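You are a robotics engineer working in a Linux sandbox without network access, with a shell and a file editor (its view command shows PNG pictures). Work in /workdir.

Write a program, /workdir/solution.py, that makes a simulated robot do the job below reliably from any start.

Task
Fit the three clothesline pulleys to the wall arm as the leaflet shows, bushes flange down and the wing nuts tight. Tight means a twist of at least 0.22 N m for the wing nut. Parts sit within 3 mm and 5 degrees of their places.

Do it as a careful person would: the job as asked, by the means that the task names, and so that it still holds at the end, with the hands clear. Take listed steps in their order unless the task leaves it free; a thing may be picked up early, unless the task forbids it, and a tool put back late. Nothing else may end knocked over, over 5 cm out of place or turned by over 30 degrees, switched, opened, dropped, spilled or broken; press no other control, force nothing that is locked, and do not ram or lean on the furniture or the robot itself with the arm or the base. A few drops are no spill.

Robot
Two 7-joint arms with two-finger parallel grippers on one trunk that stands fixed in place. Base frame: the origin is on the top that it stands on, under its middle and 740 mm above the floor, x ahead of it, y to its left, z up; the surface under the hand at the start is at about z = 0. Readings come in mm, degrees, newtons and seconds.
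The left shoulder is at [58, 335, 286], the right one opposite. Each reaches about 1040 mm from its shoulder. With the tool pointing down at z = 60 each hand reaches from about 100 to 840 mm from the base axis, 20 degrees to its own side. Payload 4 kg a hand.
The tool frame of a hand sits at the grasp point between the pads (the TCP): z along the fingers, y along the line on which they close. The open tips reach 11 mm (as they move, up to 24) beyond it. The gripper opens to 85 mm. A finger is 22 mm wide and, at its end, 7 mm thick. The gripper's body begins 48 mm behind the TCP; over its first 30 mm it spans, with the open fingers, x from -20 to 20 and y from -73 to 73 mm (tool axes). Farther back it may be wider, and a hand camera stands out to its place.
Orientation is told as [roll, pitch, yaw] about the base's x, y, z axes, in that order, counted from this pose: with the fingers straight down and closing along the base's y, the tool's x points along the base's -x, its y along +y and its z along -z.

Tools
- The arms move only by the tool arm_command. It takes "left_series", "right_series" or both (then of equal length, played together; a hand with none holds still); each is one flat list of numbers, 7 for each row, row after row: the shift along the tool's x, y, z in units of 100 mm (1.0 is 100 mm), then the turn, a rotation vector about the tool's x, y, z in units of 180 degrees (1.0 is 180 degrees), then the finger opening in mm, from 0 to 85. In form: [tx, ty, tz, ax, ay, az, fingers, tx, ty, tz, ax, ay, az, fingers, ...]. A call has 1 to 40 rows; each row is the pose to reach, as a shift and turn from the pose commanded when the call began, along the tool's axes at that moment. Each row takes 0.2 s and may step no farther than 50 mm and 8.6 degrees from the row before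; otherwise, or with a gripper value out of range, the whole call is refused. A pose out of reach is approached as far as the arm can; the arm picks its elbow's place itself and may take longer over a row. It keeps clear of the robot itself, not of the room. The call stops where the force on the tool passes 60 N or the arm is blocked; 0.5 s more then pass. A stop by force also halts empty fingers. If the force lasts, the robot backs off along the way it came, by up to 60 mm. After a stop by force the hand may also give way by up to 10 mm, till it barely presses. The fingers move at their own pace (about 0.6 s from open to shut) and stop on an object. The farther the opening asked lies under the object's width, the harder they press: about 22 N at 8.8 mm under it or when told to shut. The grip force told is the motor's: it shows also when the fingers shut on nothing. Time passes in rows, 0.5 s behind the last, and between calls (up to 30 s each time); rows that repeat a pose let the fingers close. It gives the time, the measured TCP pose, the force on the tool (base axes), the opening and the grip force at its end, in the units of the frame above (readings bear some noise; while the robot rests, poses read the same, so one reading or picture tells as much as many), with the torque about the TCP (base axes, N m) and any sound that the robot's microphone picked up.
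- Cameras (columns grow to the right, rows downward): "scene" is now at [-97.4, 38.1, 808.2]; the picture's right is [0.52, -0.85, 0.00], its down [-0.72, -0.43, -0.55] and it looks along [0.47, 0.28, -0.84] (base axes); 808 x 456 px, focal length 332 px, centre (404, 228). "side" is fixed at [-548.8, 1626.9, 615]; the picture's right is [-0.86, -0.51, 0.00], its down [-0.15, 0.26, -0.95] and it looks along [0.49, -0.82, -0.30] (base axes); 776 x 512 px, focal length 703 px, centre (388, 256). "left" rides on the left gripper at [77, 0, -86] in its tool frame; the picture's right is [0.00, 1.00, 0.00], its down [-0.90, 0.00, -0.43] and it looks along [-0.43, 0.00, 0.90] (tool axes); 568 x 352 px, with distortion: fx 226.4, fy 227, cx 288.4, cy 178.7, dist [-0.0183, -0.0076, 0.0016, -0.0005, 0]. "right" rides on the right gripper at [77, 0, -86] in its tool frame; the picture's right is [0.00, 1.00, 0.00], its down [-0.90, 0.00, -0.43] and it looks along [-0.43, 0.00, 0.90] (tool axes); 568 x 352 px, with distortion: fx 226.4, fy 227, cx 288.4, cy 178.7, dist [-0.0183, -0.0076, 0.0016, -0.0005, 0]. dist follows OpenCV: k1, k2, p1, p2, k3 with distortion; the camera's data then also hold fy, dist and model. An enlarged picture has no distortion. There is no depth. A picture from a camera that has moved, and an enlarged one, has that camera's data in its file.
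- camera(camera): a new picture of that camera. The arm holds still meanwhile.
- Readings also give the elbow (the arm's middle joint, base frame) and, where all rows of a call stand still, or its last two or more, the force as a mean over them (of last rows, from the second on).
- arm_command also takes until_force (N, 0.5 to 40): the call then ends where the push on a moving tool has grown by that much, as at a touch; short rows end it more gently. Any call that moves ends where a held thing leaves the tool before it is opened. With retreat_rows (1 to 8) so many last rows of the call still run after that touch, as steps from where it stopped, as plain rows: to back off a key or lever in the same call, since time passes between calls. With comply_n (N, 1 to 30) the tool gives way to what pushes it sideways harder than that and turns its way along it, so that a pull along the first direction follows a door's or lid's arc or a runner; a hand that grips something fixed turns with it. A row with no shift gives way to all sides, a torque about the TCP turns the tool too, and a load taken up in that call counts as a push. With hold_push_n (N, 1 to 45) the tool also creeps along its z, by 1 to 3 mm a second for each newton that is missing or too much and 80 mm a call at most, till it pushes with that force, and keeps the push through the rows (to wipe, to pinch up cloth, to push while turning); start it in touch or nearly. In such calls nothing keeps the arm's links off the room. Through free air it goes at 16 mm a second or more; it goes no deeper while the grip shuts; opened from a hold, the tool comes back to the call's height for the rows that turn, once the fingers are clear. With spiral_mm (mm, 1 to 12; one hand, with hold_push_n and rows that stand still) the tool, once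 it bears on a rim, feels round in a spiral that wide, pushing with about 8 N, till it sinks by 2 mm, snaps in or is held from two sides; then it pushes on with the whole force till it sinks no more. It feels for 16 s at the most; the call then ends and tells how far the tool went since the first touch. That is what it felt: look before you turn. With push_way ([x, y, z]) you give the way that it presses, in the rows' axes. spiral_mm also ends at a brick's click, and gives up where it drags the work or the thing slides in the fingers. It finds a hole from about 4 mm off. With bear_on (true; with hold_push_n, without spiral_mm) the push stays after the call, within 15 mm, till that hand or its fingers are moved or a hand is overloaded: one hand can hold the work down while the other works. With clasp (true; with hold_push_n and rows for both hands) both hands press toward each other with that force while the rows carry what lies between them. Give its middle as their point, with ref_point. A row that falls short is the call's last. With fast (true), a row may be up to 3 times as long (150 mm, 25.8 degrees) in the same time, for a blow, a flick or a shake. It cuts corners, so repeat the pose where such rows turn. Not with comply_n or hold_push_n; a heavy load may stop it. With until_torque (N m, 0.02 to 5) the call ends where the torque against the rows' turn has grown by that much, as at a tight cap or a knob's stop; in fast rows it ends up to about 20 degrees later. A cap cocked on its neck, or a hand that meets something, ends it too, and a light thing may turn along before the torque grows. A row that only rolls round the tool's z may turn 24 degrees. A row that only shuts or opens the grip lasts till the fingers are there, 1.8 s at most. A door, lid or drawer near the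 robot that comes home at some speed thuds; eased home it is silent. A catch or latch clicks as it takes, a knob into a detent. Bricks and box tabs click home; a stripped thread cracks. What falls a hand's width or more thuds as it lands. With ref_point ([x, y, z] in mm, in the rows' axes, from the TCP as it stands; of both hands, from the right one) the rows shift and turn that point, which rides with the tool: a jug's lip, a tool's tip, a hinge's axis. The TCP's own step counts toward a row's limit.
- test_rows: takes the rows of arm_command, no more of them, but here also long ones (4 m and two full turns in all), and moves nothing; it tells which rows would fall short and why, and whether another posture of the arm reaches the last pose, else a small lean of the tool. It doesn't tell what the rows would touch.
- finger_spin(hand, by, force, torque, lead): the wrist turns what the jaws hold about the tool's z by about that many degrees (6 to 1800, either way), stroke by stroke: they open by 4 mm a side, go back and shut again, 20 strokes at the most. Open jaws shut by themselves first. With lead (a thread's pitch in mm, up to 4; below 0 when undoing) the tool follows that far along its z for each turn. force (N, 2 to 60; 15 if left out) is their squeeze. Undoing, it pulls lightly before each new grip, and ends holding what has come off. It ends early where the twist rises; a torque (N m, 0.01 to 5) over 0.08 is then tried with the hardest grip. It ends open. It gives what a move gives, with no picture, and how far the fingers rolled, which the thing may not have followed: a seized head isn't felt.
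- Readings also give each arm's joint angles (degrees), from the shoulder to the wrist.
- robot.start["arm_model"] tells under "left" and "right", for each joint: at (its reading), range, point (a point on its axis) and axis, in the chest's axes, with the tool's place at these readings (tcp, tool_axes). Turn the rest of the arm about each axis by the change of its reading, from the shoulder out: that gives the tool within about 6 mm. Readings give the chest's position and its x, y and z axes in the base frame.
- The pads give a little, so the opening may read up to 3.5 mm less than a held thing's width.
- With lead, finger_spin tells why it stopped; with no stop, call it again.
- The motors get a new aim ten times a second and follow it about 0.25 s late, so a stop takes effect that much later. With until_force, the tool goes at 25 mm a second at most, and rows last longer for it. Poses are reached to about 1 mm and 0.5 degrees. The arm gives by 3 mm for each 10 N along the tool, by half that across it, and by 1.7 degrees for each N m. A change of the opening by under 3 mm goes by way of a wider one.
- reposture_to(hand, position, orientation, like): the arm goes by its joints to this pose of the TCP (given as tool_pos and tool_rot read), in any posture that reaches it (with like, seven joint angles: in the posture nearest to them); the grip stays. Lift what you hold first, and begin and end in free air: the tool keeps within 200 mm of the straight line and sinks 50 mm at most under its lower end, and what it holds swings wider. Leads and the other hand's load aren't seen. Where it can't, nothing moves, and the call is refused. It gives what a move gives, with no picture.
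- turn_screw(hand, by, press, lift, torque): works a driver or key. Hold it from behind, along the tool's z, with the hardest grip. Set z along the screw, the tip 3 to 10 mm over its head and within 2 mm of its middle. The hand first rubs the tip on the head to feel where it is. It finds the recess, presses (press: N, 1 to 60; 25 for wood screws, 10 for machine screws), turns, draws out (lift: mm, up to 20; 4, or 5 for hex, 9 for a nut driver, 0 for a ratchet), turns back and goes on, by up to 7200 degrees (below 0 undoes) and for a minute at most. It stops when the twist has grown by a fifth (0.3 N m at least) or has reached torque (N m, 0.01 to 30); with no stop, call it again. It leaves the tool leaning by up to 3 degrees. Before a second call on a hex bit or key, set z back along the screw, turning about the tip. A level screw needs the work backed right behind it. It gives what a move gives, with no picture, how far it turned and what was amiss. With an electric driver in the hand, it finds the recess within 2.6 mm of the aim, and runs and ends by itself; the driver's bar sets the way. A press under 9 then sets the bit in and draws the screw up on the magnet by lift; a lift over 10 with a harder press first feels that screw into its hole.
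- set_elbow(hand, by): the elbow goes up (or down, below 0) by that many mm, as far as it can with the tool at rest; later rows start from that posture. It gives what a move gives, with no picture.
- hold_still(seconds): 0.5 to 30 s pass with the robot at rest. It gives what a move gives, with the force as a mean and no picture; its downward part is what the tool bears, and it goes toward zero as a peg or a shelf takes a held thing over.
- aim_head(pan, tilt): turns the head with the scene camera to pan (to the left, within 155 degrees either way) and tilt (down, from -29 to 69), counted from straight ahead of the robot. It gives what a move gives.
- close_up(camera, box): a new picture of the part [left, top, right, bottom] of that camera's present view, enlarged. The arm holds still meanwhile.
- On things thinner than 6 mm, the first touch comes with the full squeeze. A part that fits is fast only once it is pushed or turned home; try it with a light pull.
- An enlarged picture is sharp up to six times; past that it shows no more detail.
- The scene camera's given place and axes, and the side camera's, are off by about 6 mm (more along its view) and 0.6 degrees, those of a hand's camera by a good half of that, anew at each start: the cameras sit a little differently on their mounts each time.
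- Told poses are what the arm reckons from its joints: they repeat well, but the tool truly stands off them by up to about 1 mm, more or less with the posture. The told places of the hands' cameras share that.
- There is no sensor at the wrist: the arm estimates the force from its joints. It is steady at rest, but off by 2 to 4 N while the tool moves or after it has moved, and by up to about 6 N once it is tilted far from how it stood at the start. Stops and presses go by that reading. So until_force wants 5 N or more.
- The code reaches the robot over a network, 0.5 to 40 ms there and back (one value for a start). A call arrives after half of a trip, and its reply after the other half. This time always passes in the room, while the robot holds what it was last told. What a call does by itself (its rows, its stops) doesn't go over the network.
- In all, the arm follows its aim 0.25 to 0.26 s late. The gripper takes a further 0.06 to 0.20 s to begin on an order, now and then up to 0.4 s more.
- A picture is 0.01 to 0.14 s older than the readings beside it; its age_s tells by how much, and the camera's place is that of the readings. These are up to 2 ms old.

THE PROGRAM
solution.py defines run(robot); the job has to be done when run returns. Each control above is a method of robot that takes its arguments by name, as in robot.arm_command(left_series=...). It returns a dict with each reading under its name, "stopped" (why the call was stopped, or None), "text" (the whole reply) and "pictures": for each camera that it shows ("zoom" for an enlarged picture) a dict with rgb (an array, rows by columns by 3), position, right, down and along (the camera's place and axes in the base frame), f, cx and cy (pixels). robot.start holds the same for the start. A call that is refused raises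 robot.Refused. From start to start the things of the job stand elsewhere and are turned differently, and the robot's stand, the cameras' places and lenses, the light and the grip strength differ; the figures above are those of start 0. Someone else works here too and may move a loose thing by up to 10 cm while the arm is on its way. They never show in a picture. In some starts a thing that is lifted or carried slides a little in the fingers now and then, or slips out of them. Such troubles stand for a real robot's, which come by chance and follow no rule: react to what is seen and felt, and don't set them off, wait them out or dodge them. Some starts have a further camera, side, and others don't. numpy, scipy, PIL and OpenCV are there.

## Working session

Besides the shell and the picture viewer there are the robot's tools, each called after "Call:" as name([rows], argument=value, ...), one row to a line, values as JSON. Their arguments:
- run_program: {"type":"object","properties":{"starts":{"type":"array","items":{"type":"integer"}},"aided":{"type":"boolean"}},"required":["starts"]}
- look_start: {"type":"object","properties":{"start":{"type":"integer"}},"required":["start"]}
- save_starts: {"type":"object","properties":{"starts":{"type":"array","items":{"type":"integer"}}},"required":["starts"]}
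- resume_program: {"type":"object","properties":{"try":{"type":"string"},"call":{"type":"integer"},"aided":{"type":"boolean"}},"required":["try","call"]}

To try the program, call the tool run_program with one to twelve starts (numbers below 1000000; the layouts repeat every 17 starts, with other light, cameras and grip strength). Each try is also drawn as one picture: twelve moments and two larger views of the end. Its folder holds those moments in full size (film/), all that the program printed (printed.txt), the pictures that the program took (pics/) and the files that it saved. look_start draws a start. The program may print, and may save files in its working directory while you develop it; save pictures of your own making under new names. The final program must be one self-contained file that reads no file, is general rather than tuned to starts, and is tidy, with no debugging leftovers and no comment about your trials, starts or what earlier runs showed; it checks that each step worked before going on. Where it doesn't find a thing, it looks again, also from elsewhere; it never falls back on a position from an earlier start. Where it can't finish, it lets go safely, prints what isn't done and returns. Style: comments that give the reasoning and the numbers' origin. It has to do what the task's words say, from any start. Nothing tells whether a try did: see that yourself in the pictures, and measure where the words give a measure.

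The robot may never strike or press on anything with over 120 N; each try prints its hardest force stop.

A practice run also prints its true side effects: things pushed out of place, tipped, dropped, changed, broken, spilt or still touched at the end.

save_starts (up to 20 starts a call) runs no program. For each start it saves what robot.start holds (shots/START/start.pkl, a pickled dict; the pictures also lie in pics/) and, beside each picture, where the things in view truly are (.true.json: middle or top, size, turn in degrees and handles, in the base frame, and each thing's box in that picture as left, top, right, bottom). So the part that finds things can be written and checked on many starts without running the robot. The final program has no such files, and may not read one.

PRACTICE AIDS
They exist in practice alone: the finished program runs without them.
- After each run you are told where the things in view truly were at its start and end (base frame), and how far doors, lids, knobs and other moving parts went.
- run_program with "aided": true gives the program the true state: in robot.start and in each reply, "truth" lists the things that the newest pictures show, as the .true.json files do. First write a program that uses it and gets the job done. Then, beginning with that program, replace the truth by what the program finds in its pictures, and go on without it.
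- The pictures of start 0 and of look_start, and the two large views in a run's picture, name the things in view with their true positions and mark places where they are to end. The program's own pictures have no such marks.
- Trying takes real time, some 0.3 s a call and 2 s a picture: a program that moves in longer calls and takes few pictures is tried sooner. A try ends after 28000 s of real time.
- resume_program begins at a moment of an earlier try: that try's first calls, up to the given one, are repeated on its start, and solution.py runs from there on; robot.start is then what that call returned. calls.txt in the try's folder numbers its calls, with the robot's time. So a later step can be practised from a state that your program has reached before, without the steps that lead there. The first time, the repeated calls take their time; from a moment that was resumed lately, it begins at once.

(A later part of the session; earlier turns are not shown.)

View /workdir/tmp/a.png

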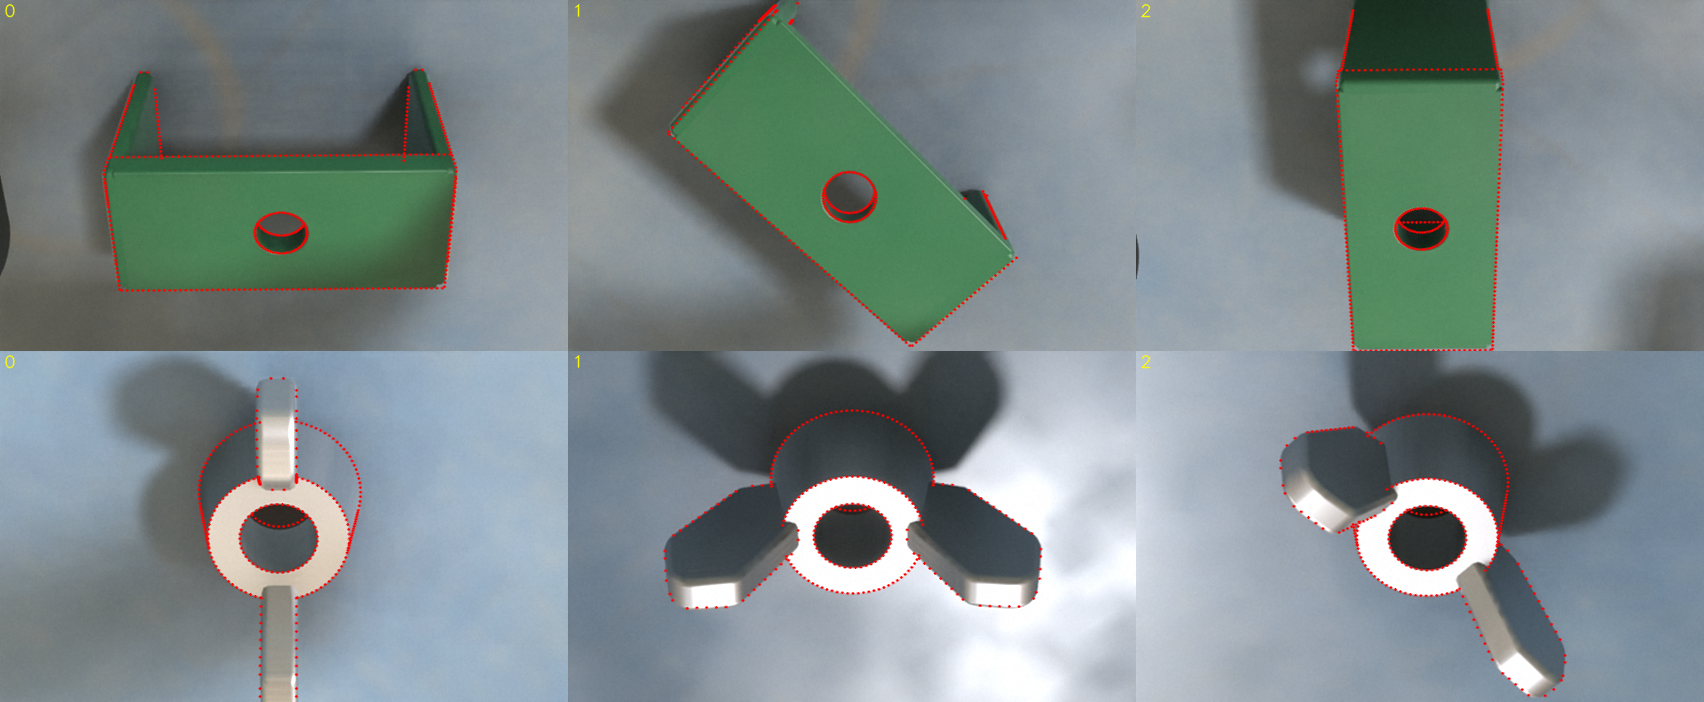

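```bash
cd /workdir; ls; ls src dev runs; cat src/10_geometry.py src/20_shapes.py
```

```text
dev
pics
runs
shots
solution.py
src
start0
tmp
dev:
base0.py
dbg.py
e1.py
e2.py
e3.py
e4.py
geo.py
geo2.py
ik1.py
pl.sh
shapefit.py
sheet.py
t1.py
t2.py
t3.py
t4.py
vis0.py
x0.py
x1.py

runs:
002_start0
003_start0
004_start0
005_start0
006_start0

src:
10_geometry.py
20_shapes.py
30_vision.py
import itertools

import cv2
import numpy as np
from scipy.optimize import least_squares
from scipy.spatial.transform import Rotation

# ---------------------------------------------------------------------------
# Frames. A pose is a 4 x 4 matrix; lengths are in mm and angles in degrees.
# ---------------------------------------------------------------------------

X, Y, Z = np.eye(3)
FINGERS_DOWN = np.diag([-1.0, 1.0, -1.0])  # the tool's axes at roll = pitch = yaw = 0


def frame(position=(0, 0, 0), axes=None):
    pose = np.eye(4)
    pose[:3, 3] = position
    if axes is not None:
        pose[:3, :3] = axes
    return pose


def turn(vector):
    """The rotation matrix of a rotation vector."""
    return Rotation.from_rotvec(vector, degrees=True).as_matrix()


def turn_of(axes):
    """The rotation vector of a rotation matrix."""
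    return Rotation.from_matrix(axes).as_rotvec(degrees=True)


def apply(pose, points):
    return np.asarray(points, float) @ pose[:3, :3].T + pose[:3, 3]


def inverse(pose):
    return frame(-pose[:3, :3].T @ pose[:3, 3], pose[:3, :3].T)


def shifted(pose, by):
    return frame(pose[:3, 3] + by, pose[:3, :3])


def upright(x, y, z=0.0, yaw=0.0):
    return frame((x, y, z), turn(yaw * Z))


def heading(vector):
    return np.degrees(np.arctan2(vector[1], vector[0]))


def angle_between(a, b):
    return np.degrees(np.arccos(np.clip(unit(a) @ unit(b), -1, 1)))


def wrapped(angle, period=360.0):
    return (angle + period / 2) % period - period / 2


def length(vectors):
    return np.linalg.norm(vectors, axis=-1)


def unit(vectors):
    return vectors / np.maximum(length(vectors)[..., None], 1e-9)


def apart(a, b):
    """The distance between two poses as seen from above."""
    return length(a[:2, 3] - b[:2, 3])


def span(half, step):
    """Steps from -half to half, with 0 among them."""
    count = int(round(half / step))
    return np.arange(-count, count + 1) * step


# ---------------------------------------------------------------------------
# Solid models of the things, for fitting their edges to pictures.
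# ---------------------------------------------------------------------------


def in_polygon(polygon, a, b):
    inside = np.zeros(a.shape, bool)
    for (a0, b0), (a1, b1) in zip(polygon, np.roll(polygon, -1, 0)):
        if b0 != b1:
            inside ^= ((b0 > b) != (b1 > b)) & (a < a0 + (b - b0) * (a1 - a0) / (b1 - b0))
    return inside


def line_points(start, end, spacing):
    """Points along a line and its direction at each."""
    count = max(1, int(length(end - start) / spacing))
    share = (np.arange(count)[:, None] + 0.5) / count
    return start + (end - start) * share, np.tile(unit(end - start), (count, 1))


class Turned:
    """A body turned about z, from its (radius, height) profile, outer side rising."""

    def __init__(self, profile, spacing=1.0):
        self.profile = np.array(profile, float)
        self.spacing = spacing

    def contains(self, points):
        return in_polygon(self.profile, length(points[..., :2]), points[..., 2])

    def edges(self, eye):
        for (r, z), (next_r, next_z) in zip(self.profile, np.roll(self.profile, -1, 0)):
            angle = np.linspace(0, 2 * np.pi, int(2 * np.pi * r / self.spacing), endpoint=False)
            outward = np.c_[np.cos(angle), np.sin(angle), 0 * angle]
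            yield outward * r + z * Z, np.cross(Z, outward)
            if next_z - z > 2:
                # The outline of a cone lies where its tangent plane holds the eye.
                cosine = (r + (next_r - r) * (eye[2] - z) / (next_z - z)) / length(eye[:2])
                if abs(cosine) < 1:
                    for side in (-1, 1):
                        way = turn((heading(eye) + side * np.degrees(np.arccos(cosine))) * Z) @ X
                        yield line_points(way * r + z * Z, way * next_r + next_z * Z, self.spacing)


class Slab:
    """A convex (y, z) outline drawn out along x, with its edges rounded by a radius."""

    def __init__(self, outline, x_range, rounding=0.0, spacing=1.0):
        self.outline = np.array(outline, float)
        self.x_range = x_range
        self.rounding = rounding
        self.spacing = spacing
        corners = np.c_[np.zeros(len(outline)), self.outline]
        sides = list(zip(corners, np.roll(corners, -1, 0)))
        normals = [unit(np.cross(b - a, X)) for a, b in sides]
        normals = [n * np.sign(n @ (a - corners.mean(0))) for n, (a, _) in zip(normals, sides)]
        low, high = x_range[0] * X, x_range[1] * X
        self.creases = []  # the ends of each edge and the normals of its two faces
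        for k, (a, b) in enumerate(sides):
            self.creases += [(a + low, b + low, normals[k], -X), (a + high, b + high, normals[k], X),
                             (a + low, a + high, normals[k], normals[k - 1])]

    def contains(self, points):
        # The core alone counts, or the slab would hide its own rounded outline.
        margin = self.rounding / 2
        inside = (points[..., 0] > self.x_range[0] + margin) & (points[..., 0] < self.x_range[1] - margin)
        for start, _, normal, _ in self.creases[::3]:
            inside &= (points - start) @ normal < -margin
        return inside

    def edges(self, eye):
        for start, end, first, second in self.creases:
            sight = eye - (start + end) / 2
            faces_seen = int(sight @ first > 0) + int(sight @ second > 0)
            # A rounded edge is sharp in a picture only where it is the outline.
            if faces_seen == 1 or (faces_seen == 2 and not self.rounding):
                outward = unit(np.cross(end - start, sight))
                outward *= np.sign(outward @ (first + second))
                inset = self.rounding * (outward - (first + second) / (1 + first @ second))
                trim = unit(end - start) * self.rounding
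                yield line_points(start + trim + inset, end - trim + inset, self.spacing)


def block(x_range, y_range, z_range, **options):
    (y0, y1), (z0, z1) = y_range, z_range
    return Slab([(y0, z0), (y1, z0), (y1, z1), (y0, z1)], x_range, **options)


class Shape:
    """Solids that make up one thing, each of them hiding the others' edges."""

    def __init__(self, *solids, bore=0.0):
        self.solids = solids
        self.bore = bore  # the radius of a hole along z through all of them

    def hides(self, points, eye):
        # Sight lines are sampled finely next to the point and coarsely farther off.
        line = points[:, None] + unit(eye - points)[:, None] * np.geomspace(0.5, 110, 64)[:, None]
        solid = np.any([solid.contains(line) for solid in self.solids], 0)
        return (solid & (length(line[..., :2]) >= self.bore)).any(1)

    def edges(self, eye):
        pieces = [piece for solid in self.solids for piece in solid.edges(eye)]
        points, tangents = (np.vstack(column) for column in zip(*pieces))
        seen = ~self.hides(points, eye)
        return points[seen], tangents[seen]


# All sizes below were measured on enlarged pictures of the things. Each part's frame has
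# its origin under its bore and z along the bore; a guard's legs and a nut's wings lie along y.
BUSH = Shape(Turned([(4.4, 0), (12, 0), (12, 3), (7.5, 3), (7.5, 23), (6.5, 24), (4.4, 24)]))
SHEAVE = Shape(Turned([(7.9, 1.2), (9.1, 0), (24, 0), (24, 4), (19, 9), (24, 14), (24, 18),
                       (9.1, 18), (7.9, 16.8)], spacing=1.5))
GUARD = Shape(block((-14, 14), (-31.5, 31.5), (33, 36), rounding=1.0),
              block((-14, 14), (-31.5, -28.5), (0, 36), rounding=1.0),
              block((-14, 14), (28.5, 31.5), (0, 36), rounding=1.0),
              Turned([(4.8, 36)], spacing=0.5))
WING = [(6, 11), (8, 1), (17.1, 9), (20.6, 15.2), (18.3, 22), (12.2, 22)]
NUT = Shape(Turned([(4.25, 0), (9.6, 0), (7.8, 11), (4.25, 11)], spacing=0.6),
            Slab(WING, (-1.75, 1.75), rounding=0.7),
            Slab([(-y, z) for y, z in WING], (-1.75, 1.75), rounding=0.7))

# The wall arm's frame lies on the table under the middle stud, x away from the wall plate.
STUD_X = (-105.0, 0.0, 105.0)
DECK_Z, STUD_TOP_Z = 16.0, 55.0
WALL_ARM = Shape(block((-180, 140), (-27, 27), (0, DECK_Z), spacing=4),
                 block((-185, -180), (-45, 45), (0, 80), spacing=4))
# A stud is plain up to z = 39.5 and bright above, where its thread is.
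STUD = Shape(Turned([(0, DECK_Z), (3.9, DECK_Z), (3.9, 39.5), (3.9, 53.5), (2.8, STUD_TOP_Z),
                     (0, STUD_TOP_Z)], spacing=0.6))
```

```bash
cd /workdir; cat src/30_vision.py
```

```text
# ---------------------------------------------------------------------------
# Fitting a model to a picture: a coarse search on a grid, then least squares.
# ---------------------------------------------------------------------------


class View:
    """An undistorted picture with its camera's pose (x right, y down, z along the view)."""

    def __init__(self, picture, mounting=np.eye(4)):
        self.rgb = picture["rgb"]
        self.f = picture["f"]
        self.centre = np.array([picture["cx"], picture["cy"]]) - 0.5  # as an array index
        self.size = np.array(self.rgb.shape[1::-1])
        axes = np.c_[picture["right"], picture["down"], picture["along"]]
        self.told = frame(picture["position"], Rotation.from_matrix(axes).as_matrix())
        self.pose = self.told @ mounting
        self.eye = self.pose[:3, 3]
        # The root evens out the strength of edges between light and shade.
        self.tone = 16 * np.sqrt(self.rgb.astype(np.float32) + 8)
        self.smooth = cv2.GaussianBlur(self.tone, (0, 0), 1.0)
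        self.fields = {}

    def project(self, points):
        local = (points - self.eye) @ self.pose[:3, :3]
        return local[..., :2] / np.maximum(local[..., 2:], 1.0) * self.f + self.centre

    def on_level(self, pixels, z):
        """Where the sight lines of these pixels come down to the height z."""
        local = (np.asarray(pixels, float) - self.centre) / self.f
        rays = local @ self.pose[:3, :2].T + self.pose[:3, 2]
        return self.eye + rays * (z - self.eye[2]) / np.minimum(rays[..., 2:], -1e-3)

    def shows(self, pixels, margin=0.0):
        return np.all((pixels >= margin) & (pixels <= self.size - 1 - margin), -1)

    def pixels_per_mm(self, point):
        return self.f / max((point - self.eye) @ self.pose[:3, 2], 1.0)

    def normals(self, points, tangents):
        """The pixels of edge points and the normals of their edges in the picture."""
        pixels = self.project(points)
        along = unit(self.project(points + 0.1 * tangents) - pixels)
        return pixels, np.stack([-along[..., 1], along[..., 0]], -1)

    def edge_field(self, coarseness):
        """The way edges run at each pixel, as cosine and sine of twice their normal's angle.

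        Any clear edge counts about 1, so that glare and shadow weigh no more than a faint
        outline. The picture is shrunk by about the coarseness, which is returned as well.
        """
        shrink = 2 ** (max(0, round(2 * np.log2(coarseness))) / 2)
        if shrink not in self.fields:
            small = cv2.resize(self.tone, None, fx=1 / shrink, fy=1 / shrink, interpolation=cv2.INTER_AREA)
            small = cv2.GaussianBlur(small, (0, 0), 0.7)
            gx, gy = (cv2.Sobel(small, cv2.CV_32F, *order, scale=1 / 8) for order in ((1, 0), (0, 1)))
            xx, yy, xy = (gx * gx).sum(2), (gy * gy).sum(2), (gx * gy).sum(2)
            # 4 tone steps a pixel is a few times the cameras' grain.
            field = np.dstack([xx - yy, 2 * xy]) / (xx + yy + 4.0 ** 2)[..., None]
            self.fields[shrink] = np.pad(field, ((1, 1), (1, 1), (0, 0)))
        return self.fields[shrink], shrink

    def support(self, points, tangents, shifts, coarseness):
        """How well the picture bears out these edges (0 to 1), for each shift of them."""
        field, shrink = self.edge_field(coarseness)
        _, normal = self.normals(points, tangents)
        wanted = np.c_[normal[:, 0] ** 2 - normal[:, 1] ** 2, 2 * normal[:, 0] * normal[:, 1]]
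        pixels = (self.project(points + shifts[:, None]) + 0.5) / shrink + 0.5
        found = cv2.remap(field, pixels.astype(np.float32), None, cv2.INTER_LINEAR)
        return (found * wanted).sum(2).mean(1)

    def nearest_edges(self, pixels, normals, reach):
        """The offset along each normal to the likeliest edge, and how clear that is (0 to 1)."""
        offsets = span(reach + 1, 0.5)
        line = pixels[:, None] + normals[:, None] * offsets[:, None]
        beside = np.c_[-normals[:, 1], normals[:, 0]][:, None]
        tone = sum(cv2.remap(self.smooth, (line + k * beside).astype(np.float32), None, cv2.INTER_LINEAR)
                   for k in (-1.5, 0, 1.5)) / 3
        slope = length(tone[:, 2:] - tone[:, :-2])
        before, here, after = slope[:, :-2], slope[:, 1:-1], slope[:, 2:]
        offsets = offsets[2:-2]
        clearness = here ** 2 / (here ** 2 + 5.0 ** 2) * ((here >= before) & (here >= after))
        best = np.arange(len(pixels)), (clearness * np.exp(-0.7 * (offsets / reach) ** 2)).argmax(1)
        bend = np.minimum(before[best] - 2 * here[best] + after[best], -1e-6)
        peak = offsets[best[1]] + 0.25 * np.clip((before[best] - after[best]) / bend, -1, 1)
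        return peak, clearness[best] * self.shows(pixels, reach + 2)


def edges_in_view(view, shape, pose, screens=()):
    """The shape's edges (in its own frame) that none of the (shape, pose) screens hides."""
    points, tangents = shape.edges(apply(inverse(pose), view.eye))
    seen = np.ones(len(points), bool)
    for screen, place in screens:
        back = inverse(place)
        seen &= ~screen.hides(apply(back @ pose, points), apply(back, view.eye))
    return points[seen], tangents[seen]


def search(view, shape, poses, shifts, step, screens=()):
    """The best (support, pose) among the poses, each tried at all shifts, which lie step apart."""
    best = (0.0, poses[0])
    for pose in poses:
        points, tangents = edges_in_view(view, shape, pose, screens)
        if len(points) < 10:
            continue
        keep = slice(None, None, 1 + len(points) // 250)
        support = view.support(apply(pose, points[keep]), tangents[keep] @ pose[:3, :3].T, shifts,
                               0.6 * step * view.pixels_per_mm(pose[:3, 3]))
        if support.max() > best[0]:
            best = (support.max(), shifted(pose, shifts[support.argmax()]))
    return best


def grid(step, *half_vectors):
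    """All shifts, step apart, within plus and minus each of the vectors."""
    lines = [span(length(half), step)[:, None] * unit(np.asarray(half, float)) for half in half_vectors]
    return np.array([sum(parts) for parts in itertools.product(*lines)])


def refine(view, shape, pose, leeway, screens=(), axes=np.eye(3), reach=0.8):
    """Draws the shape's edges onto the picture's; returns (support, pose).

    leeway holds the expected errors of the given pose: three shifts and three turns in axes.
    reach is how far off (mm) an edge is first looked for.
    """
    def moved(change):
        return frame(pose[:3, 3] + axes @ change[:3], turn(axes @ change[3:]) @ pose[:3, :3])

    change = np.zeros(6)
    scale = view.pixels_per_mm(pose[:3, 3])
    for share in (1.0, 0.7, 0.5, 0.3, 0.2):
        pixel_reach = max(2.0, reach * scale * share)
        now = moved(change)
        points, tangents = edges_in_view(view, shape, now, screens)
        if len(points) < 10:
            return 0.0, pose
        pixels, normals = view.normals(apply(now, points), tangents @ now[:3, :3].T)
        offsets, clearness = view.nearest_edges(pixels, normals, pixel_reach)
        targets = pixels + normals * offsets[:, None]

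        def misses(trial):
            return ((view.project(apply(moved(trial), points)) - targets) * normals).sum(1)

        for _ in range(4):
            miss = misses(change)
            slopes = np.stack([(misses(change + 0.01 * k) - miss) / 0.01 for k in np.eye(6)], 1)
            # Neighbours err together, so all points count as 20 measurements of 0.3 pixels.
            weight = clearness / (1 + (3 * miss / pixel_reach) ** 2) * 20 / len(points) / 0.3 ** 2
            firmness = 1 / np.square(leeway)
            change = change - np.linalg.solve(slopes.T * weight @ slopes + np.diag(firmness),
                                              slopes.T @ (weight * miss) + firmness * change)
    now = moved(change)
    support = view.support(apply(now, points), tangents @ now[:3, :3].T, np.zeros((1, 3)), 0.2 * scale)
    return support[0], now
```

```bash
cd /workdir; cat dev/base0.py dev/x0.py dev/x1.py dev/e3.py dev/e4.py dev/dbg.py dev/pl.sh
```

```text
import numpy as np, json, pickle, time, os
from scipy.spatial.transform import Rotation as Rot
R0=np.diag([-1.,1.,-1.])
def rot_of(rpy): return Rot.from_euler('xyz',rpy,degrees=True).as_matrix()@R0
def down(yaw,pitch=0): return rot_of([0,pitch,yaw])
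class B:
    def __init__(s,robot):
        s.robot=robot; s.r=dict(robot.start); s.grip={h:min(85,robot.start[h+'_opening']) for h in ('left','right')}; s.log=[]
    def call(s,name,**k):
        t=time.time()
        r=getattr(s.robot,name)(**k); s.r.update({a:b for a,b in r.items()}); s.last=r
        s.dt=time.time()-t
        return r
    def pose(s,h): return np.array(s.r[h+'_tool_pos']),rot_of(s.r[h+'_tool_rot'])
    def rows(s,h,p,R,grip,step=40,ang=8):
        p0,Ra=s.pose(h)
        d=Ra.T@(np.array(p,float)-p0); w=Rot.from_matrix(Ra.T@R).as_rotvec(degrees=True)
        n=max(1,int(np.ceil(max(np.linalg.norm(d)/step,np.linalg.norm(w)/ang))))
        return [list(d*i/n/100)+list(w*i/n/180)+[grip] for i in range(1,n+1)]
    def send(s,h,rows,**k):
        r=s.call('arm_command',**{h+'_series':[float(v) for row in rows for v in row]},**k)
        s.grip[h]=rows[-1][6]
        return r
    def move(s,h,p,R=None,grip=None,step=40,ang=8,hold=0,**k):
        if R is None: R=s.pose(h)[1]
        if grip is None: grip=s.grip[h]
        rows=s.rows(h,p,R,grip,step,ang); rows+= [rows[-1]]*hold
        r=s.send(h,rows,**k); s.show(h,'move %s'%np.round(p,1)); return r
    def fingers(s,h,g):
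        r=s.send(h,[[0]*6+[g]]); s.show(h,'fingers %s'%g); return r
    def show(s,h,tag=''):
        r=s.r
        extra={k:v for k,v in s.last.items() if k not in ('text','truth','pictures','stopped','time_s') and not k.startswith(('left_','right_','chest','head'))}
        print(tag,'| t',r['time_s'],r[h+'_tool_pos'],r[h+'_tool_rot'],'F',r[h+'_ft_force'],'T',r[h+'_torque'],'op',r[h+'_opening'],r[h+'_finger_force'],'q',r[h+'_joint angles'],r['stopped'],extra,'dt %.1f'%s.dt)
    def rest(s,t=0.5): return s.call('hold_still',seconds=t)
    def shot(s,cam,P=None,half=30,tag=''):
        if P is None:
            pic=s.call('camera',camera=cam)['pictures'][cam]
        else:
            c=s.caminfo(cam); d=np.array(P)-c['position']; z=d@c['along']
            u=c['cx']+c['f']*(d@c['right'])/z; v=c['cy']+c['f']*(d@c['down'])/z
            H,W=c['shape']; hv=half*c['f']/z; hu=hv*W/H
            box=[int(max(0,u-hu)),int(max(0,v-hv)),int(min(W,u+hu)),int(min(H,v+hv))]
            pic=s.call('close_up',camera=cam,box=box)['pictures']['zoom']
        s.log.append(dict(tag=tag,cam=cam,pic=pic,r={k:v for k,v in s.r.items() if k not in('pictures','text')}))
        return pic
    def caminfo(s,cam):
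        if cam in('left','right'):
            p,R=s.pose(cam)
            return dict(position=p+R@[77,0,-86],right=R@[0,1,0],down=R@[-.902,0,-.431],along=R@[-.431,0,.902],f=226.4,cx=288.4,cy=178.7,shape=(352,568))
        if cam not in s.r['pictures'] : s.call('camera',camera=cam)
        c=dict(s.r['pictures'][cam]); c['shape']=c['rgb'].shape[:2]; return c
    def save(s): pickle.dump(s.log,open('log.pkl','wb'))
    def truth(s,name): return [t for t in s.r['truth'] if t['name']==name]
def tip_reach(w): return 11+(np.sqrt(57.15**2-(w/2-4.9)**2)-43)*13/14.1
def fingers_shape(w):
    t=tip_reach(w)
    return Shape(*[block((-11.5,11.5),sorted((s*(w/2+.2),s*(w/2+9))),(t-60,t+.5)) for s in(1,-1)])
def six(T): return np.round(np.r_[T[:3,3],Rotation.from_matrix(T[:3,:3]).as_euler('xyz',degrees=True)],2)
class X1(B):
    mount={'left':np.eye(4),'right':np.eye(4)}
    def T(s,h): return frame(*s.pose(h))
    def see(s,h,shape,pose,half,lee,yaws=(0,),rng=8,tag='',screens=(),mid=10,axes=np.eye(3)):
        s.rest(.5)
        v=View(s.shot(h,apply(pose,[0,0,mid]),half,tag),s.mount[h]); ray=unit(pose[:3,3]-v.eye)
        scr=[(fingers_shape(s.r[h+'_opening']),s.T(h))]+list(screens)
        a,p=search(v,shape,[pose@upright(0,0,0,a) for a in yaws],grid(1,rng*X,rng*Y),1,scr)
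        a2,p=search(v,shape,[shifted(p,ray*d) for d in (span(6,1) if lee[2]>1 else [0])],grid(.4,1.2*X,1.2*Y),.4,scr)
        q,p=refine(v,shape,p,lee,scr,axes); print('SEE',tag,round(a,2),round(a2,2),round(q,2),six(p))
        s.log[-1].update(pose=p,mount=s.mount[h]); return v,p
    def go(s,h,p,R=None,tol=.3,**k):
        R=s.pose(h)[1] if R is None else R
        s.move(h,p,R,**k)
        for _ in range(3):
            s.rest(.5)
            if length(s.pose(h)[0]-p)<tol and length(turn_of(s.pose(h)[1].T@R))<.25: break
            s.move(h,p,R)
    def calib(s,h,shape,pose,yaws,half):
        obs=[]
        for k,y in enumerate(yaws):
            s.move(h,pose[:3,3]+[0,0,65],down(y))
            v,p=s.see(h,shape,pose,half,(9,9,9,2,2,5),tag='cal'); obs.append((v.told,apply(inverse(v.told),p[:3,3])))
        def res(x):
            m=frame(x[:3],turn(x[3:6]))
            return np.r_[np.concatenate([(apply(t@m,q)-np.r_[x[6:],0])/.2 for t,q in obs]),x[:3]/3,x[3:6]/.1]
        o=least_squares(res,np.r_[np.zeros(6),pose[:2,3]]); print('CAL',o.x.round(2),(o.fun[:-6]*.2).round(2))
        s.mount[h]=frame(o.x[:3],turn(o.x[3:6]))
    def pick(s,h,shape,pose,yaw,w,tipz,half,tag):
        z=tipz+tip_reach(w)
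        s.move(h,np.r_[s.pose(h)[0][:2],140]); s.move(h,np.r_[pose[:2,3],140],down(yaw),grip=min(85,w+20)); s.move(h,np.r_[pose[:2,3],z+35])
        v,p=s.see(h,shape,pose,half,(9,9,.5,.3,.3,5),tag=tag,rng=4)
        if shape in(GUARD,NUT): yaw+=wrapped(heading(p[:3,0])-yaw,180)
        s.go(h,np.r_[p[:2,3],z],down(yaw),step=15)
        s.fingers(h,0); held=inverse(s.T(h))@p; print('held',six(held))
        s.move(h,np.r_[p[:2,3],140])
        return held
    def inhand(s,h,shape,held,half,tag):
        v,p=s.see(h,shape,s.T(h)@held,half,(3,.5,1.5,1,8,3),tag=tag,rng=3,axes=s.pose(h)[1]); held=inverse(s.T(h))@p; print('held',six(held)); return held
    def put(s,h,shape,held,stud,yaw,seat,half,tag,tshape,tz,screens=()):
        R=down(yaw); z=70-held[2,3]*-1
        s.move(h,np.r_[stud,140]-R[:,0]*45,R); s.move(h,np.r_[stud,z]-R[:,0]*45,R)
        v,p=s.see(h,tshape,upright(*stud,tz),22,(9,9,.5,.2,.2,5),tag=tag+'target',rng=4,mid=40-tz,screens=screens)
        s.move(h,np.r_[p[:2,3],z],R)
        held=s.inhand(h,shape,held,half,tag+'held')
        pz=33 if shape is GUARD else 0
        off=R@apply(held,[0,0,pz]); top=40 if shape is SHEAVE else 55
        s.go(h,np.r_[p[:2,3],top+4]-off,R,step=15)
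        return p[:2,3],off,pz
np.set_printoptions(suppress=True,precision=2,linewidth=200)
class X2(X1):
    def __init__(s,robot):
        super().__init__(robot); s.cmd={h:s.T(h) for h in('left','right')}
    def rows(s,h,p,R,grip,step=40,ang=8):
        p0,Ra=s.cmd[h][:3,3],s.cmd[h][:3,:3]
        d=Ra.T@(np.array(p,float)-p0); w=Rot.from_matrix(Ra.T@R).as_rotvec(degrees=True)
        n=max(1,int(np.ceil(max(np.linalg.norm(d)/step,np.linalg.norm(w)/ang))))
        return [list(d*i/n/100)+list(w*i/n/180)+[grip] for i in range(1,n+1)]
    def send(s,h,rows,**k):
        r=super().send(h,rows,**k); l=np.array(rows[-1],float)
        s.cmd[h]=s.cmd[h]@frame(l[:3]*100,turn(l[3:6]*180))
        if r['stopped'] or any('out of reach' in k for k in r) or 'hold_push_n' in k: s.cmd[h]=s.T(h)
        return r
    def move(s,h,p,R=None,**k): return super().move(h,p,s.cmd[h][:3,:3] if R is None else R,**k)
    def err(s,h): T=s.T(h); return np.r_[T[:3,3]-s.cmd[h][:3,3],turn_of(T[:3,:3]@s.cmd[h][:3,:3].T)]
    def go(s,h,p,R=None,tol=.3,**k): s.move(h,p,R,**k); s.rest(.5); print('ERR',s.err(h))
def run(robot):
    b=X2(robot); h='right'; stud=np.array([348.2,125.9]); show=b.show; b.show=lambda *a:None
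    P=np.array([418,-70,100.]); R=down(-39)
    def t(tag,p,**k): b.move(h,p,R,**k); e=b.err(h); b.rest(.5); print(tag,e,b.err(h))
    t('first',P)
    for i in range(2): t('zero',P)
    for i in range(3): t('up',P+20*Z); t('down',P)
    for i in range(1,5): t('x+.3',P+.3*i*X)
    for i in range(3,-1,-1): t('x-.3',P+.3*i*X)
    for i in range(1,4): t('z-1',P-i*Z)
    for i in range(1,4): t('z-5 slow',P-(3+5*i)*Z,step=1)
    for i in range(1,4): t('z-5 force',P-(18+5*i)*Z,step=2.5,until_force=8)
    b.show=show
    b.calib(h,NUT,upright(418,-70,0,-39),(-39,-129,-219),26)
    b.move(h,[400,-70,140],down(-100))
    held=b.pick(h,GUARD,upright(187,-103,0,0),0,63,12,42,'guard')
    st,off,pz=b.put(h,GUARD,held,stud,-85,7,45,'guard',STUD,0,screens=[(SHEAVE,upright(*stud,19)),(BUSH,upright(*stud,16))])
    b.move(h,np.r_[st,39]-off,step=5,until_force=8); b.rest(); b.show(h,'rest'); print('part z',b.pose(h)[0]+off)
    b.fingers(h,80); b.move(h,np.r_[st,110]); b.see(h,GUARD,upright(*st,7,-85),42,(9,9,2,1,1,5),rng=3,tag='guard set',mid=25,screens=[(SHEAVE,upright(*stud,19)),(WALL_ARM,upright(*stud,0,-85))])
    held=b.pick(h,NUT,upright(418,-70,0,-39),-39,41,8,26,'nut')
    st,off,pz=b.put(h,NUT,held,stud,-20,43,28,'nut',STUD,0,screens=[(GUARD,upright(*stud,7,-85))])
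    print('st',st,'off',off,b.mount)
    b.move(h,np.r_[st,45]-off,step=2,until_force=6); b.rest(); b.show(h,'rest'); print('part z',b.pose(h)[0]+off)
    b.shot(h,np.r_[st,60],30,'nut on'); b.shot('side',np.r_[st,60],50,'nut on')
    b.save()
def run(robot):
    b=X2(robot); h='left'; b.show=lambda *a:None
    b.mount['left']=frame((0.07,-0.32,4.64))
    def views(P,tag,half,yaws,mid):
        for k,y in enumerate(yaws):
            R=down(y)
            b.move(h,[P[0],P[1],80] +R[:,0]*[0,25,-30,25,0][k]*1.0-[0,0,[15,15,0,10,25][k]],R); b.rest(.5)
            b.shot(h,[P[0],P[1],mid],half,tag); b.log[-1]['mount']=b.mount[h]
    b.move('right',[500,-330,255])
    b.move(h,[418,-70,150],down(60),grip=85)
    views([418,-70],'nut',20,(51,141,141,186,231),11)
    b.move(h,[418,-70,150],down(90))
    b.move(h,[187,-103,150],down(45))
    views([187,-103],'guard',36,(0,0,45,90,180),22)
    b.move(h,[187,-103,150],down(90))
    b.move(h,[350,400,200],down(95))
    b.save()
import sys,pickle,glob,os,json,time
sys.path.insert(0,'/workdir/dev')
from sheet import sheet
for f in sorted(glob.glob('/workdir/src/*.py')): exec(compile(open(f).read(),f,'exec'))
np.set_printoptions(suppress=True,precision=2,linewidth=170)
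def draw(view,shape,pose,screens=(),im=None,col=(255,0,0),k=1):
    if im is None: im=cv2.resize(view.rgb,None,fx=k,fy=k,interpolation=cv2.INTER_CUBIC)
    P,_=edges_in_view(view,shape,pose,screens)
    for u in view.project(apply(pose,P)):
        if abs(u).max()<5000: cv2.circle(im,tuple(np.round(((u+.5)*k-.5)*16).astype(int)),12,col,-1,cv2.LINE_AA,4)
    return im
def six(T): return np.r_[T[:3,3],Rotation.from_matrix(T[:3,:3]).as_euler('xyz',degrees=True)]
#!/bin/bash
sed -E 's/\{"(left|right) joints allow[^}]*\}//; s/ None / /; s/ dt [0-9.]+//; s/ T \[[^]]*\]//' "$1" | cut -c1-${2:-230}
```

```bash
cd /workdir; cat dev/t4.py dev/shapefit.py dev/sheet.py dev/ik1.py; cat shots/0/*.true.json | head -c 100; ls shots/0 shots/0/pics; python3 - <<'E'
import json
d=json.load(open('/workdir/shots/0/pics/000_scene.true.json'))
print(json.dumps(d)[:3500])
E
```

```text
exec(open('/workdir/dev/dbg.py').read()); exec(open('dev/shapefit.py').read())
L=pickle.load(open('runs/006_start0/log.pkl','rb'))
def guard(d):
    a,t,w,r=d['a'],d['t'],d['w'],d['r']; H=d['H']
    return Shape(block((-w,w),(-a+1,a-1),(H-d['tt'],H),rounding=r),block((-w,w),(-a,-a+t),(0,H),rounding=d['r2']),block((-w,w),(a-t,a),(0,H),rounding=d['r2']),Turned([(d['b'],H-d['c'])],spacing=.5),Turned([(d['b'],H-d['tt']+d['c'])],spacing=.5),bore=d['b'])
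d=dict(a=31.5,t=3.5,tt=5,w=14,r=.8,r2=1.2,b=4.7,c=.3,H=36)
obs=[]
for l in L[5:]:
    v=View(l['pic'],l['mount']); s,p=search(v,guard(d),[upright(187,-103,0,-.5)],grid(.3,3*X,3*Y),.3); obs.append((v,p,(9,9,.2,.1,.1,3),()))
d,c,ps=shapefit(obs,guard,d,out=[1,2,3]); print(np.array([six(p) for p in ps])); a=cv2.imread('tmp/a.png')
def nut(d):
    W=[(d['y0'],d['z0']),(d['y1'],d['z1']),(d['y2'],d['z2']),(d['y3'],d['z3']),(d['y4'],d['z4']),(d['y5'],d['z5']),(d['y6'],d['z6'])]
    return Shape(Turned([(d['b'],0),(d['R'],0),(d['r'],d['h']),(d['b'],d['h'])],spacing=.6),Slab(W,(-d['w'],d['w']),rounding=d['rr']),Slab([(-y,z) for y,z in W],(-d['w'],d['w']),rounding=d['rr']))
d=dict(b=4.3,R=9.6,r=7.8,h=11,w=1.75,rr=.7,y0=5.7,z0=11,y1=7,z1=3,y2=13,z2=4,y3=20.3,z3=13,y4=20.5,z4=17,y5=18,z5=22,y6=13,z6=22)
obs=[]
for l in L[:5]:
    v=View(l['pic'],l['mount']); s,p=search(v,NUT,[upright(418,-70,0,-39.3)],grid(.3,3*X,3*Y),.3); obs.append((v,p,(9,9,.2,.1,.1,3),()))
d,c,ps=shapefit(obs,nut,d,out=[0,1,3],reach=(8,8,6,4,3,3,2,2),fixed=['y1','z1']); print(np.array([six(p) for p in ps]))
cv2.imwrite('tmp/a.png',np.vstack([a,cv2.imread('tmp/a.png')]))
from scipy.spatial import cKDTree
def shapefit(obs,mk,d0,fixed=(),reach=(4,3,2.5,2,2),out=None,dprior=1.,k=1):
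    """obs: list of (view,pose,leeway,screens)"""
    keys=[a for a in d0 if a not in fixed]; x=np.r_[[d0[a] for a in keys],np.zeros(6*len(obs))].astype(float); x0=x.copy(); n=len(keys)
    def shape(x): return mk({**d0,**dict(zip(keys,x))})
    def pose(x,i): c=x[n+6*i:][:6]; p=obs[i][1]; return frame(p[:3,3]+c[:3],turn(c[3:])@p[:3,:3])
    def proj(sh,x,i):
        v=obs[i][0]; T=pose(x,i); P,t=edges_in_view(v,sh,T,obs[i][3]); uv,nn=v.normals(apply(T,P),t@T[:3,:3].T); return P,t,uv,nn
    for w in reach:
        sh=shape(x); J=[];r=[];W=[]
        shs=[shape(x+.02*np.eye(len(x))[j]) for j in range(n)]
        for i,o in enumerate(obs):
            v=o[0]; P,t,uv,nn=proj(sh,x,i); off,c=v.nearest_edges(uv,nn,w); Ji=np.zeros((len(P),len(x))); T=pose(x,i)
            for j in range(n):
                P2,t2=shs[j].edges(apply(inverse(T),v.eye)); d,ix=cKDTree(np.c_[P2,t2]).query(np.c_[P,t]); D=P2[ix]-P; D-=t2[ix]*(D*t2[ix]).sum(1)[:,None]; D[length(D)>.08]=0
                Ji[:,j]=((v.project(apply(T,P+D))-uv)*nn).sum(1)/.02
            for j in range(6):
                Ji[:,n+6*i+j]=((v.project(apply(pose(x+.01*np.eye(len(x))[n+6*i+j],i),P))-uv)*nn).sum(1)/.01
            J.append(Ji); r.append(off); W.append(c*20/len(P)/.09)
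        J=np.vstack(J);r=np.concatenate(r);W=np.concatenate(W); F=1/np.square(np.r_[[dprior]*n,np.concatenate([o[2] for o in obs])]); dx=np.zeros(len(x))
        for _ in range(6):
            ww=W/(1+(3*(r-J@dx)/w)**2); dx=np.linalg.solve(J.T*ww@J+np.diag(F),J.T@(ww*r)-F*(x-x0))
        x=x+dx
    print({a:round(float(b),2) for a,b in zip(keys,x)},'median miss %.3f'%np.median(abs(r)))
    if out: sheet([draw(obs[i][0],shape(x),pose(x,i),obs[i][3],k=k) for i in out],'tmp/a.png',3)
    return {**d0,**dict(zip(keys,x))},x[n:].reshape(-1,6),[pose(x,i) for i in range(len(obs))]
import sys,cv2,numpy as np
def sheet(ims,out,cols=3,w=None,labels=None):
    H=max(i.shape[0] for i in ims); W=max(i.shape[1] for i in ims)
    if w:
        ims=[cv2.resize(i,(w,int(i.shape[0]*w/i.shape[1])),interpolation=cv2.INTER_AREA) for i in ims]
        H=max(i.shape[0] for i in ims); W=w
    rows=-(-len(ims)//cols); g=np.zeros((rows*H,cols*W,3),np.uint8)
    for k,i in enumerate(ims):
        r,c=divmod(k,cols); i=np.ascontiguousarray(i).copy()
        cv2.putText(i,str(labels[k] if labels else k),(4,16),0,0.55,(255,255,0),1,cv2.LINE_AA)
        g[r*H:r*H+i.shape[0],c*W:c*W+i.shape[1]]=i
    cv2.imwrite(out,g[...,::-1])
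exec(open('/workdir/dev/dbg.py').read())
import re
st=pickle.load(open('shots/0/start.pkl','rb'))
def fk(h,q):
    m=st['arm_model'][h]; T=frame((0,0,285.8)); pts=[];ax=[]
    for a,p,w,qq in zip(m['at'],m['point'],m['axis'],q):
        w=unit(np.array(w)); p=np.array(p); pts.append(apply(T,p)); ax.append(T[:3,:3]@w); R=turn(w*(qq-a)); T=T@frame(p-R@p,R)
    T=T@frame(m['tcp'],Rotation.from_matrix(np.array(m['tool_axes']).T).as_matrix()); return T,np.array(pts),np.array(ax)
def jac(h,q):
    T,p,a=fk(h,q); return T,np.vstack([np.cross(a,T[:3,3]-p).T/1000,a.T])
def rot_of(rpy): return Rotation.from_euler('xyz',rpy,degrees=True).as_matrix()@FINGERS_DOWN
D=[]
for f in('003','004'):
    prev={}
    for l in open(f'runs/{f}_start0/printed.txt'):
        m=re.search(r't ([\d.]+) (\[.*?\]) (\[.*?\]) F.* q (\[.*?\])',l)
        if not m or not l.startswith('move'): continue
        h='left' if 'left' in l else 'right'; q=np.array(eval(m[4])); T=frame(eval(m[2]),rot_of(eval(m[3])))
        if h in prev and 'out of reach' not in l: D.append((h,prev[h],q,float(m[1])))
        prev[h]=q
def sim(h,q0,q1,n=30):
    T0=fk(h,q0)[0];T1=fk(h,q1)[0]; q=q0.copy(); w=turn_of(T0[:3,:3].T@T1[:3,:3])
    for i in list(range(1,n+1))+[n,n]:
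        G=frame(T0[:3,3]+(T1[:3,3]-T0[:3,3])*i/n,T0[:3,:3]@turn(w*i/n)); T,J=jac(h,q)
        e=np.r_[(G[:3,3]-T[:3,3])/1000,np.radians(turn_of(G[:3,:3]@T[:3,:3].T))]
        q=q+np.degrees(np.linalg.pinv(J)@e)
    return q
if __name__=='__main__':
  for h,q0,q1,t in D:
    if abs(q1-q0).max()<3: continue
    q=sim(h,q0,q1); print(h[0],t,q0.round(0),q1.round(0),'err',(q1-q).round(1))
shots/0:
pics
start.pkl

shots/0/pics:
000_left.json
000_left.png
000_left.true.json
000_right.json
000_right.png
000_right.true.json
000_scene.json
000_scene.png
000_scene.true.json
000_side.json
000_side.png
000_side.true.json
{"time_s": 0.0, "things": [{"name": "wall arm", "centre": [347.0, 150.0, 40.0], "size": [325.0, 90.0, 80.0], "yaw": -85.0, "tilt": 0, "foot_top_z": [0.0, 80.0], "box": [392, 207, 514, 289]}, {"name": "flanged bush", "centre": [230.0, 282.0, 12.0], "size": [24.0, 24.0, 24.0], "yaw": 63.0, "tilt": 0, "foot_top_z": [0.0, 24.0], "box": [385, 261, 394, 271]}, {"name": "pulley sheave", "centre": [348.0, 453.0, 9.0], "size": [48.0, 46.0, 18.0], "yaw": -9.0, "tilt": 0, "foot_top_z": [0.0, 18.0], "box": [354, 201, 370, 217]}, {"name": "line guard", "centre": [187.0, -103.0, 18.0], "size": [28.0, 63.0, 36.0], "yaw": 0.0, "tilt": 0, "foot_top_z": [0.0, 36.0], "box": [505, 343, 540, 371]}, {"name": "flanged bush", "centre": [142.0, 301.0, 12.0], "size": [24.0, 24.0, 24.0], "yaw": 128.0, "tilt": 0, "foot_top_z": [0.0, 24.0], "box": [360, 283, 370, 294]}, {"name": "pulley sheave", "centre": [193.0, 619.0, 9.0], "size": [48.0, 46.0, 18.0], "yaw": 165.0, "tilt": 0, "foot_top_z": [0.0, 18.0]}, {"name": "line guard", "centre": [596.0, -91.0, 18.0], "size": [28.0, 63.0, 36.0], "yaw": -62.0, "tilt": 0, "foot_top_z": [0.0, 36.0], "box": [559, 213, 578, 239]}, {"name": "flanged bush", "centre":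 [507.0, 620.0, 12.0], "size": [24.0, 24.0, 24.0], "yaw": 145.0, "tilt": 0, "foot_top_z": [0.0, 24.0], "box": [345, 151, 352, 160]}, {"name": "pulley sheave", "centre": [386.0, 561.0, 9.0], "size": [48.0, 46.0, 18.0], "yaw": -45.0, "tilt": 0, "foot_top_z": [0.0, 18.0], "box": [333, 178, 349, 194]}, {"name": "line guard", "centre": [273.0, -241.0, 18.0], "size": [28.0, 63.0, 36.0], "yaw": 129.0, "tilt": 0, "foot_top_z": [0.0, 36.0], "box": [579, 339, 610, 372]}, {"name": "wing nut", "centre": [195.0, -216.0, 11.0], "size": [41.0, 19.0, 22.0], "yaw": 161.0, "tilt": 0, "foot_top_z": [0.0, 22.0], "box": [565, 374, 579, 389]}, {"name": "wing nut", "centre": [457.0, -3.0, 11.0], "size": [41.0, 19.0, 22.0], "yaw": 179.0, "tilt": 0, "foot_top_z": [0.0, 22.0], "box": [516, 243, 525, 255]}, {"name": "wing nut", "centre": [418.0, -70.0, 11.0], "size": [41.0, 19.0, 22.0], "yaw": -129.0, "tilt": 0, "foot_top_z": [0.0, 22.0], "box": [535, 264, 546, 278]}, {"name": "leaflet", "centre": [616.0, 226.0, 133.0], "size": [420.0, 193.0, 265.0], "yaw": -91.0, "tilt": 0, "foot_top_z": [0.0, 265.0], "box": [397, 77, 574, 232]}]}cat: 'shots/0/*.true.json': No such file or directory
```

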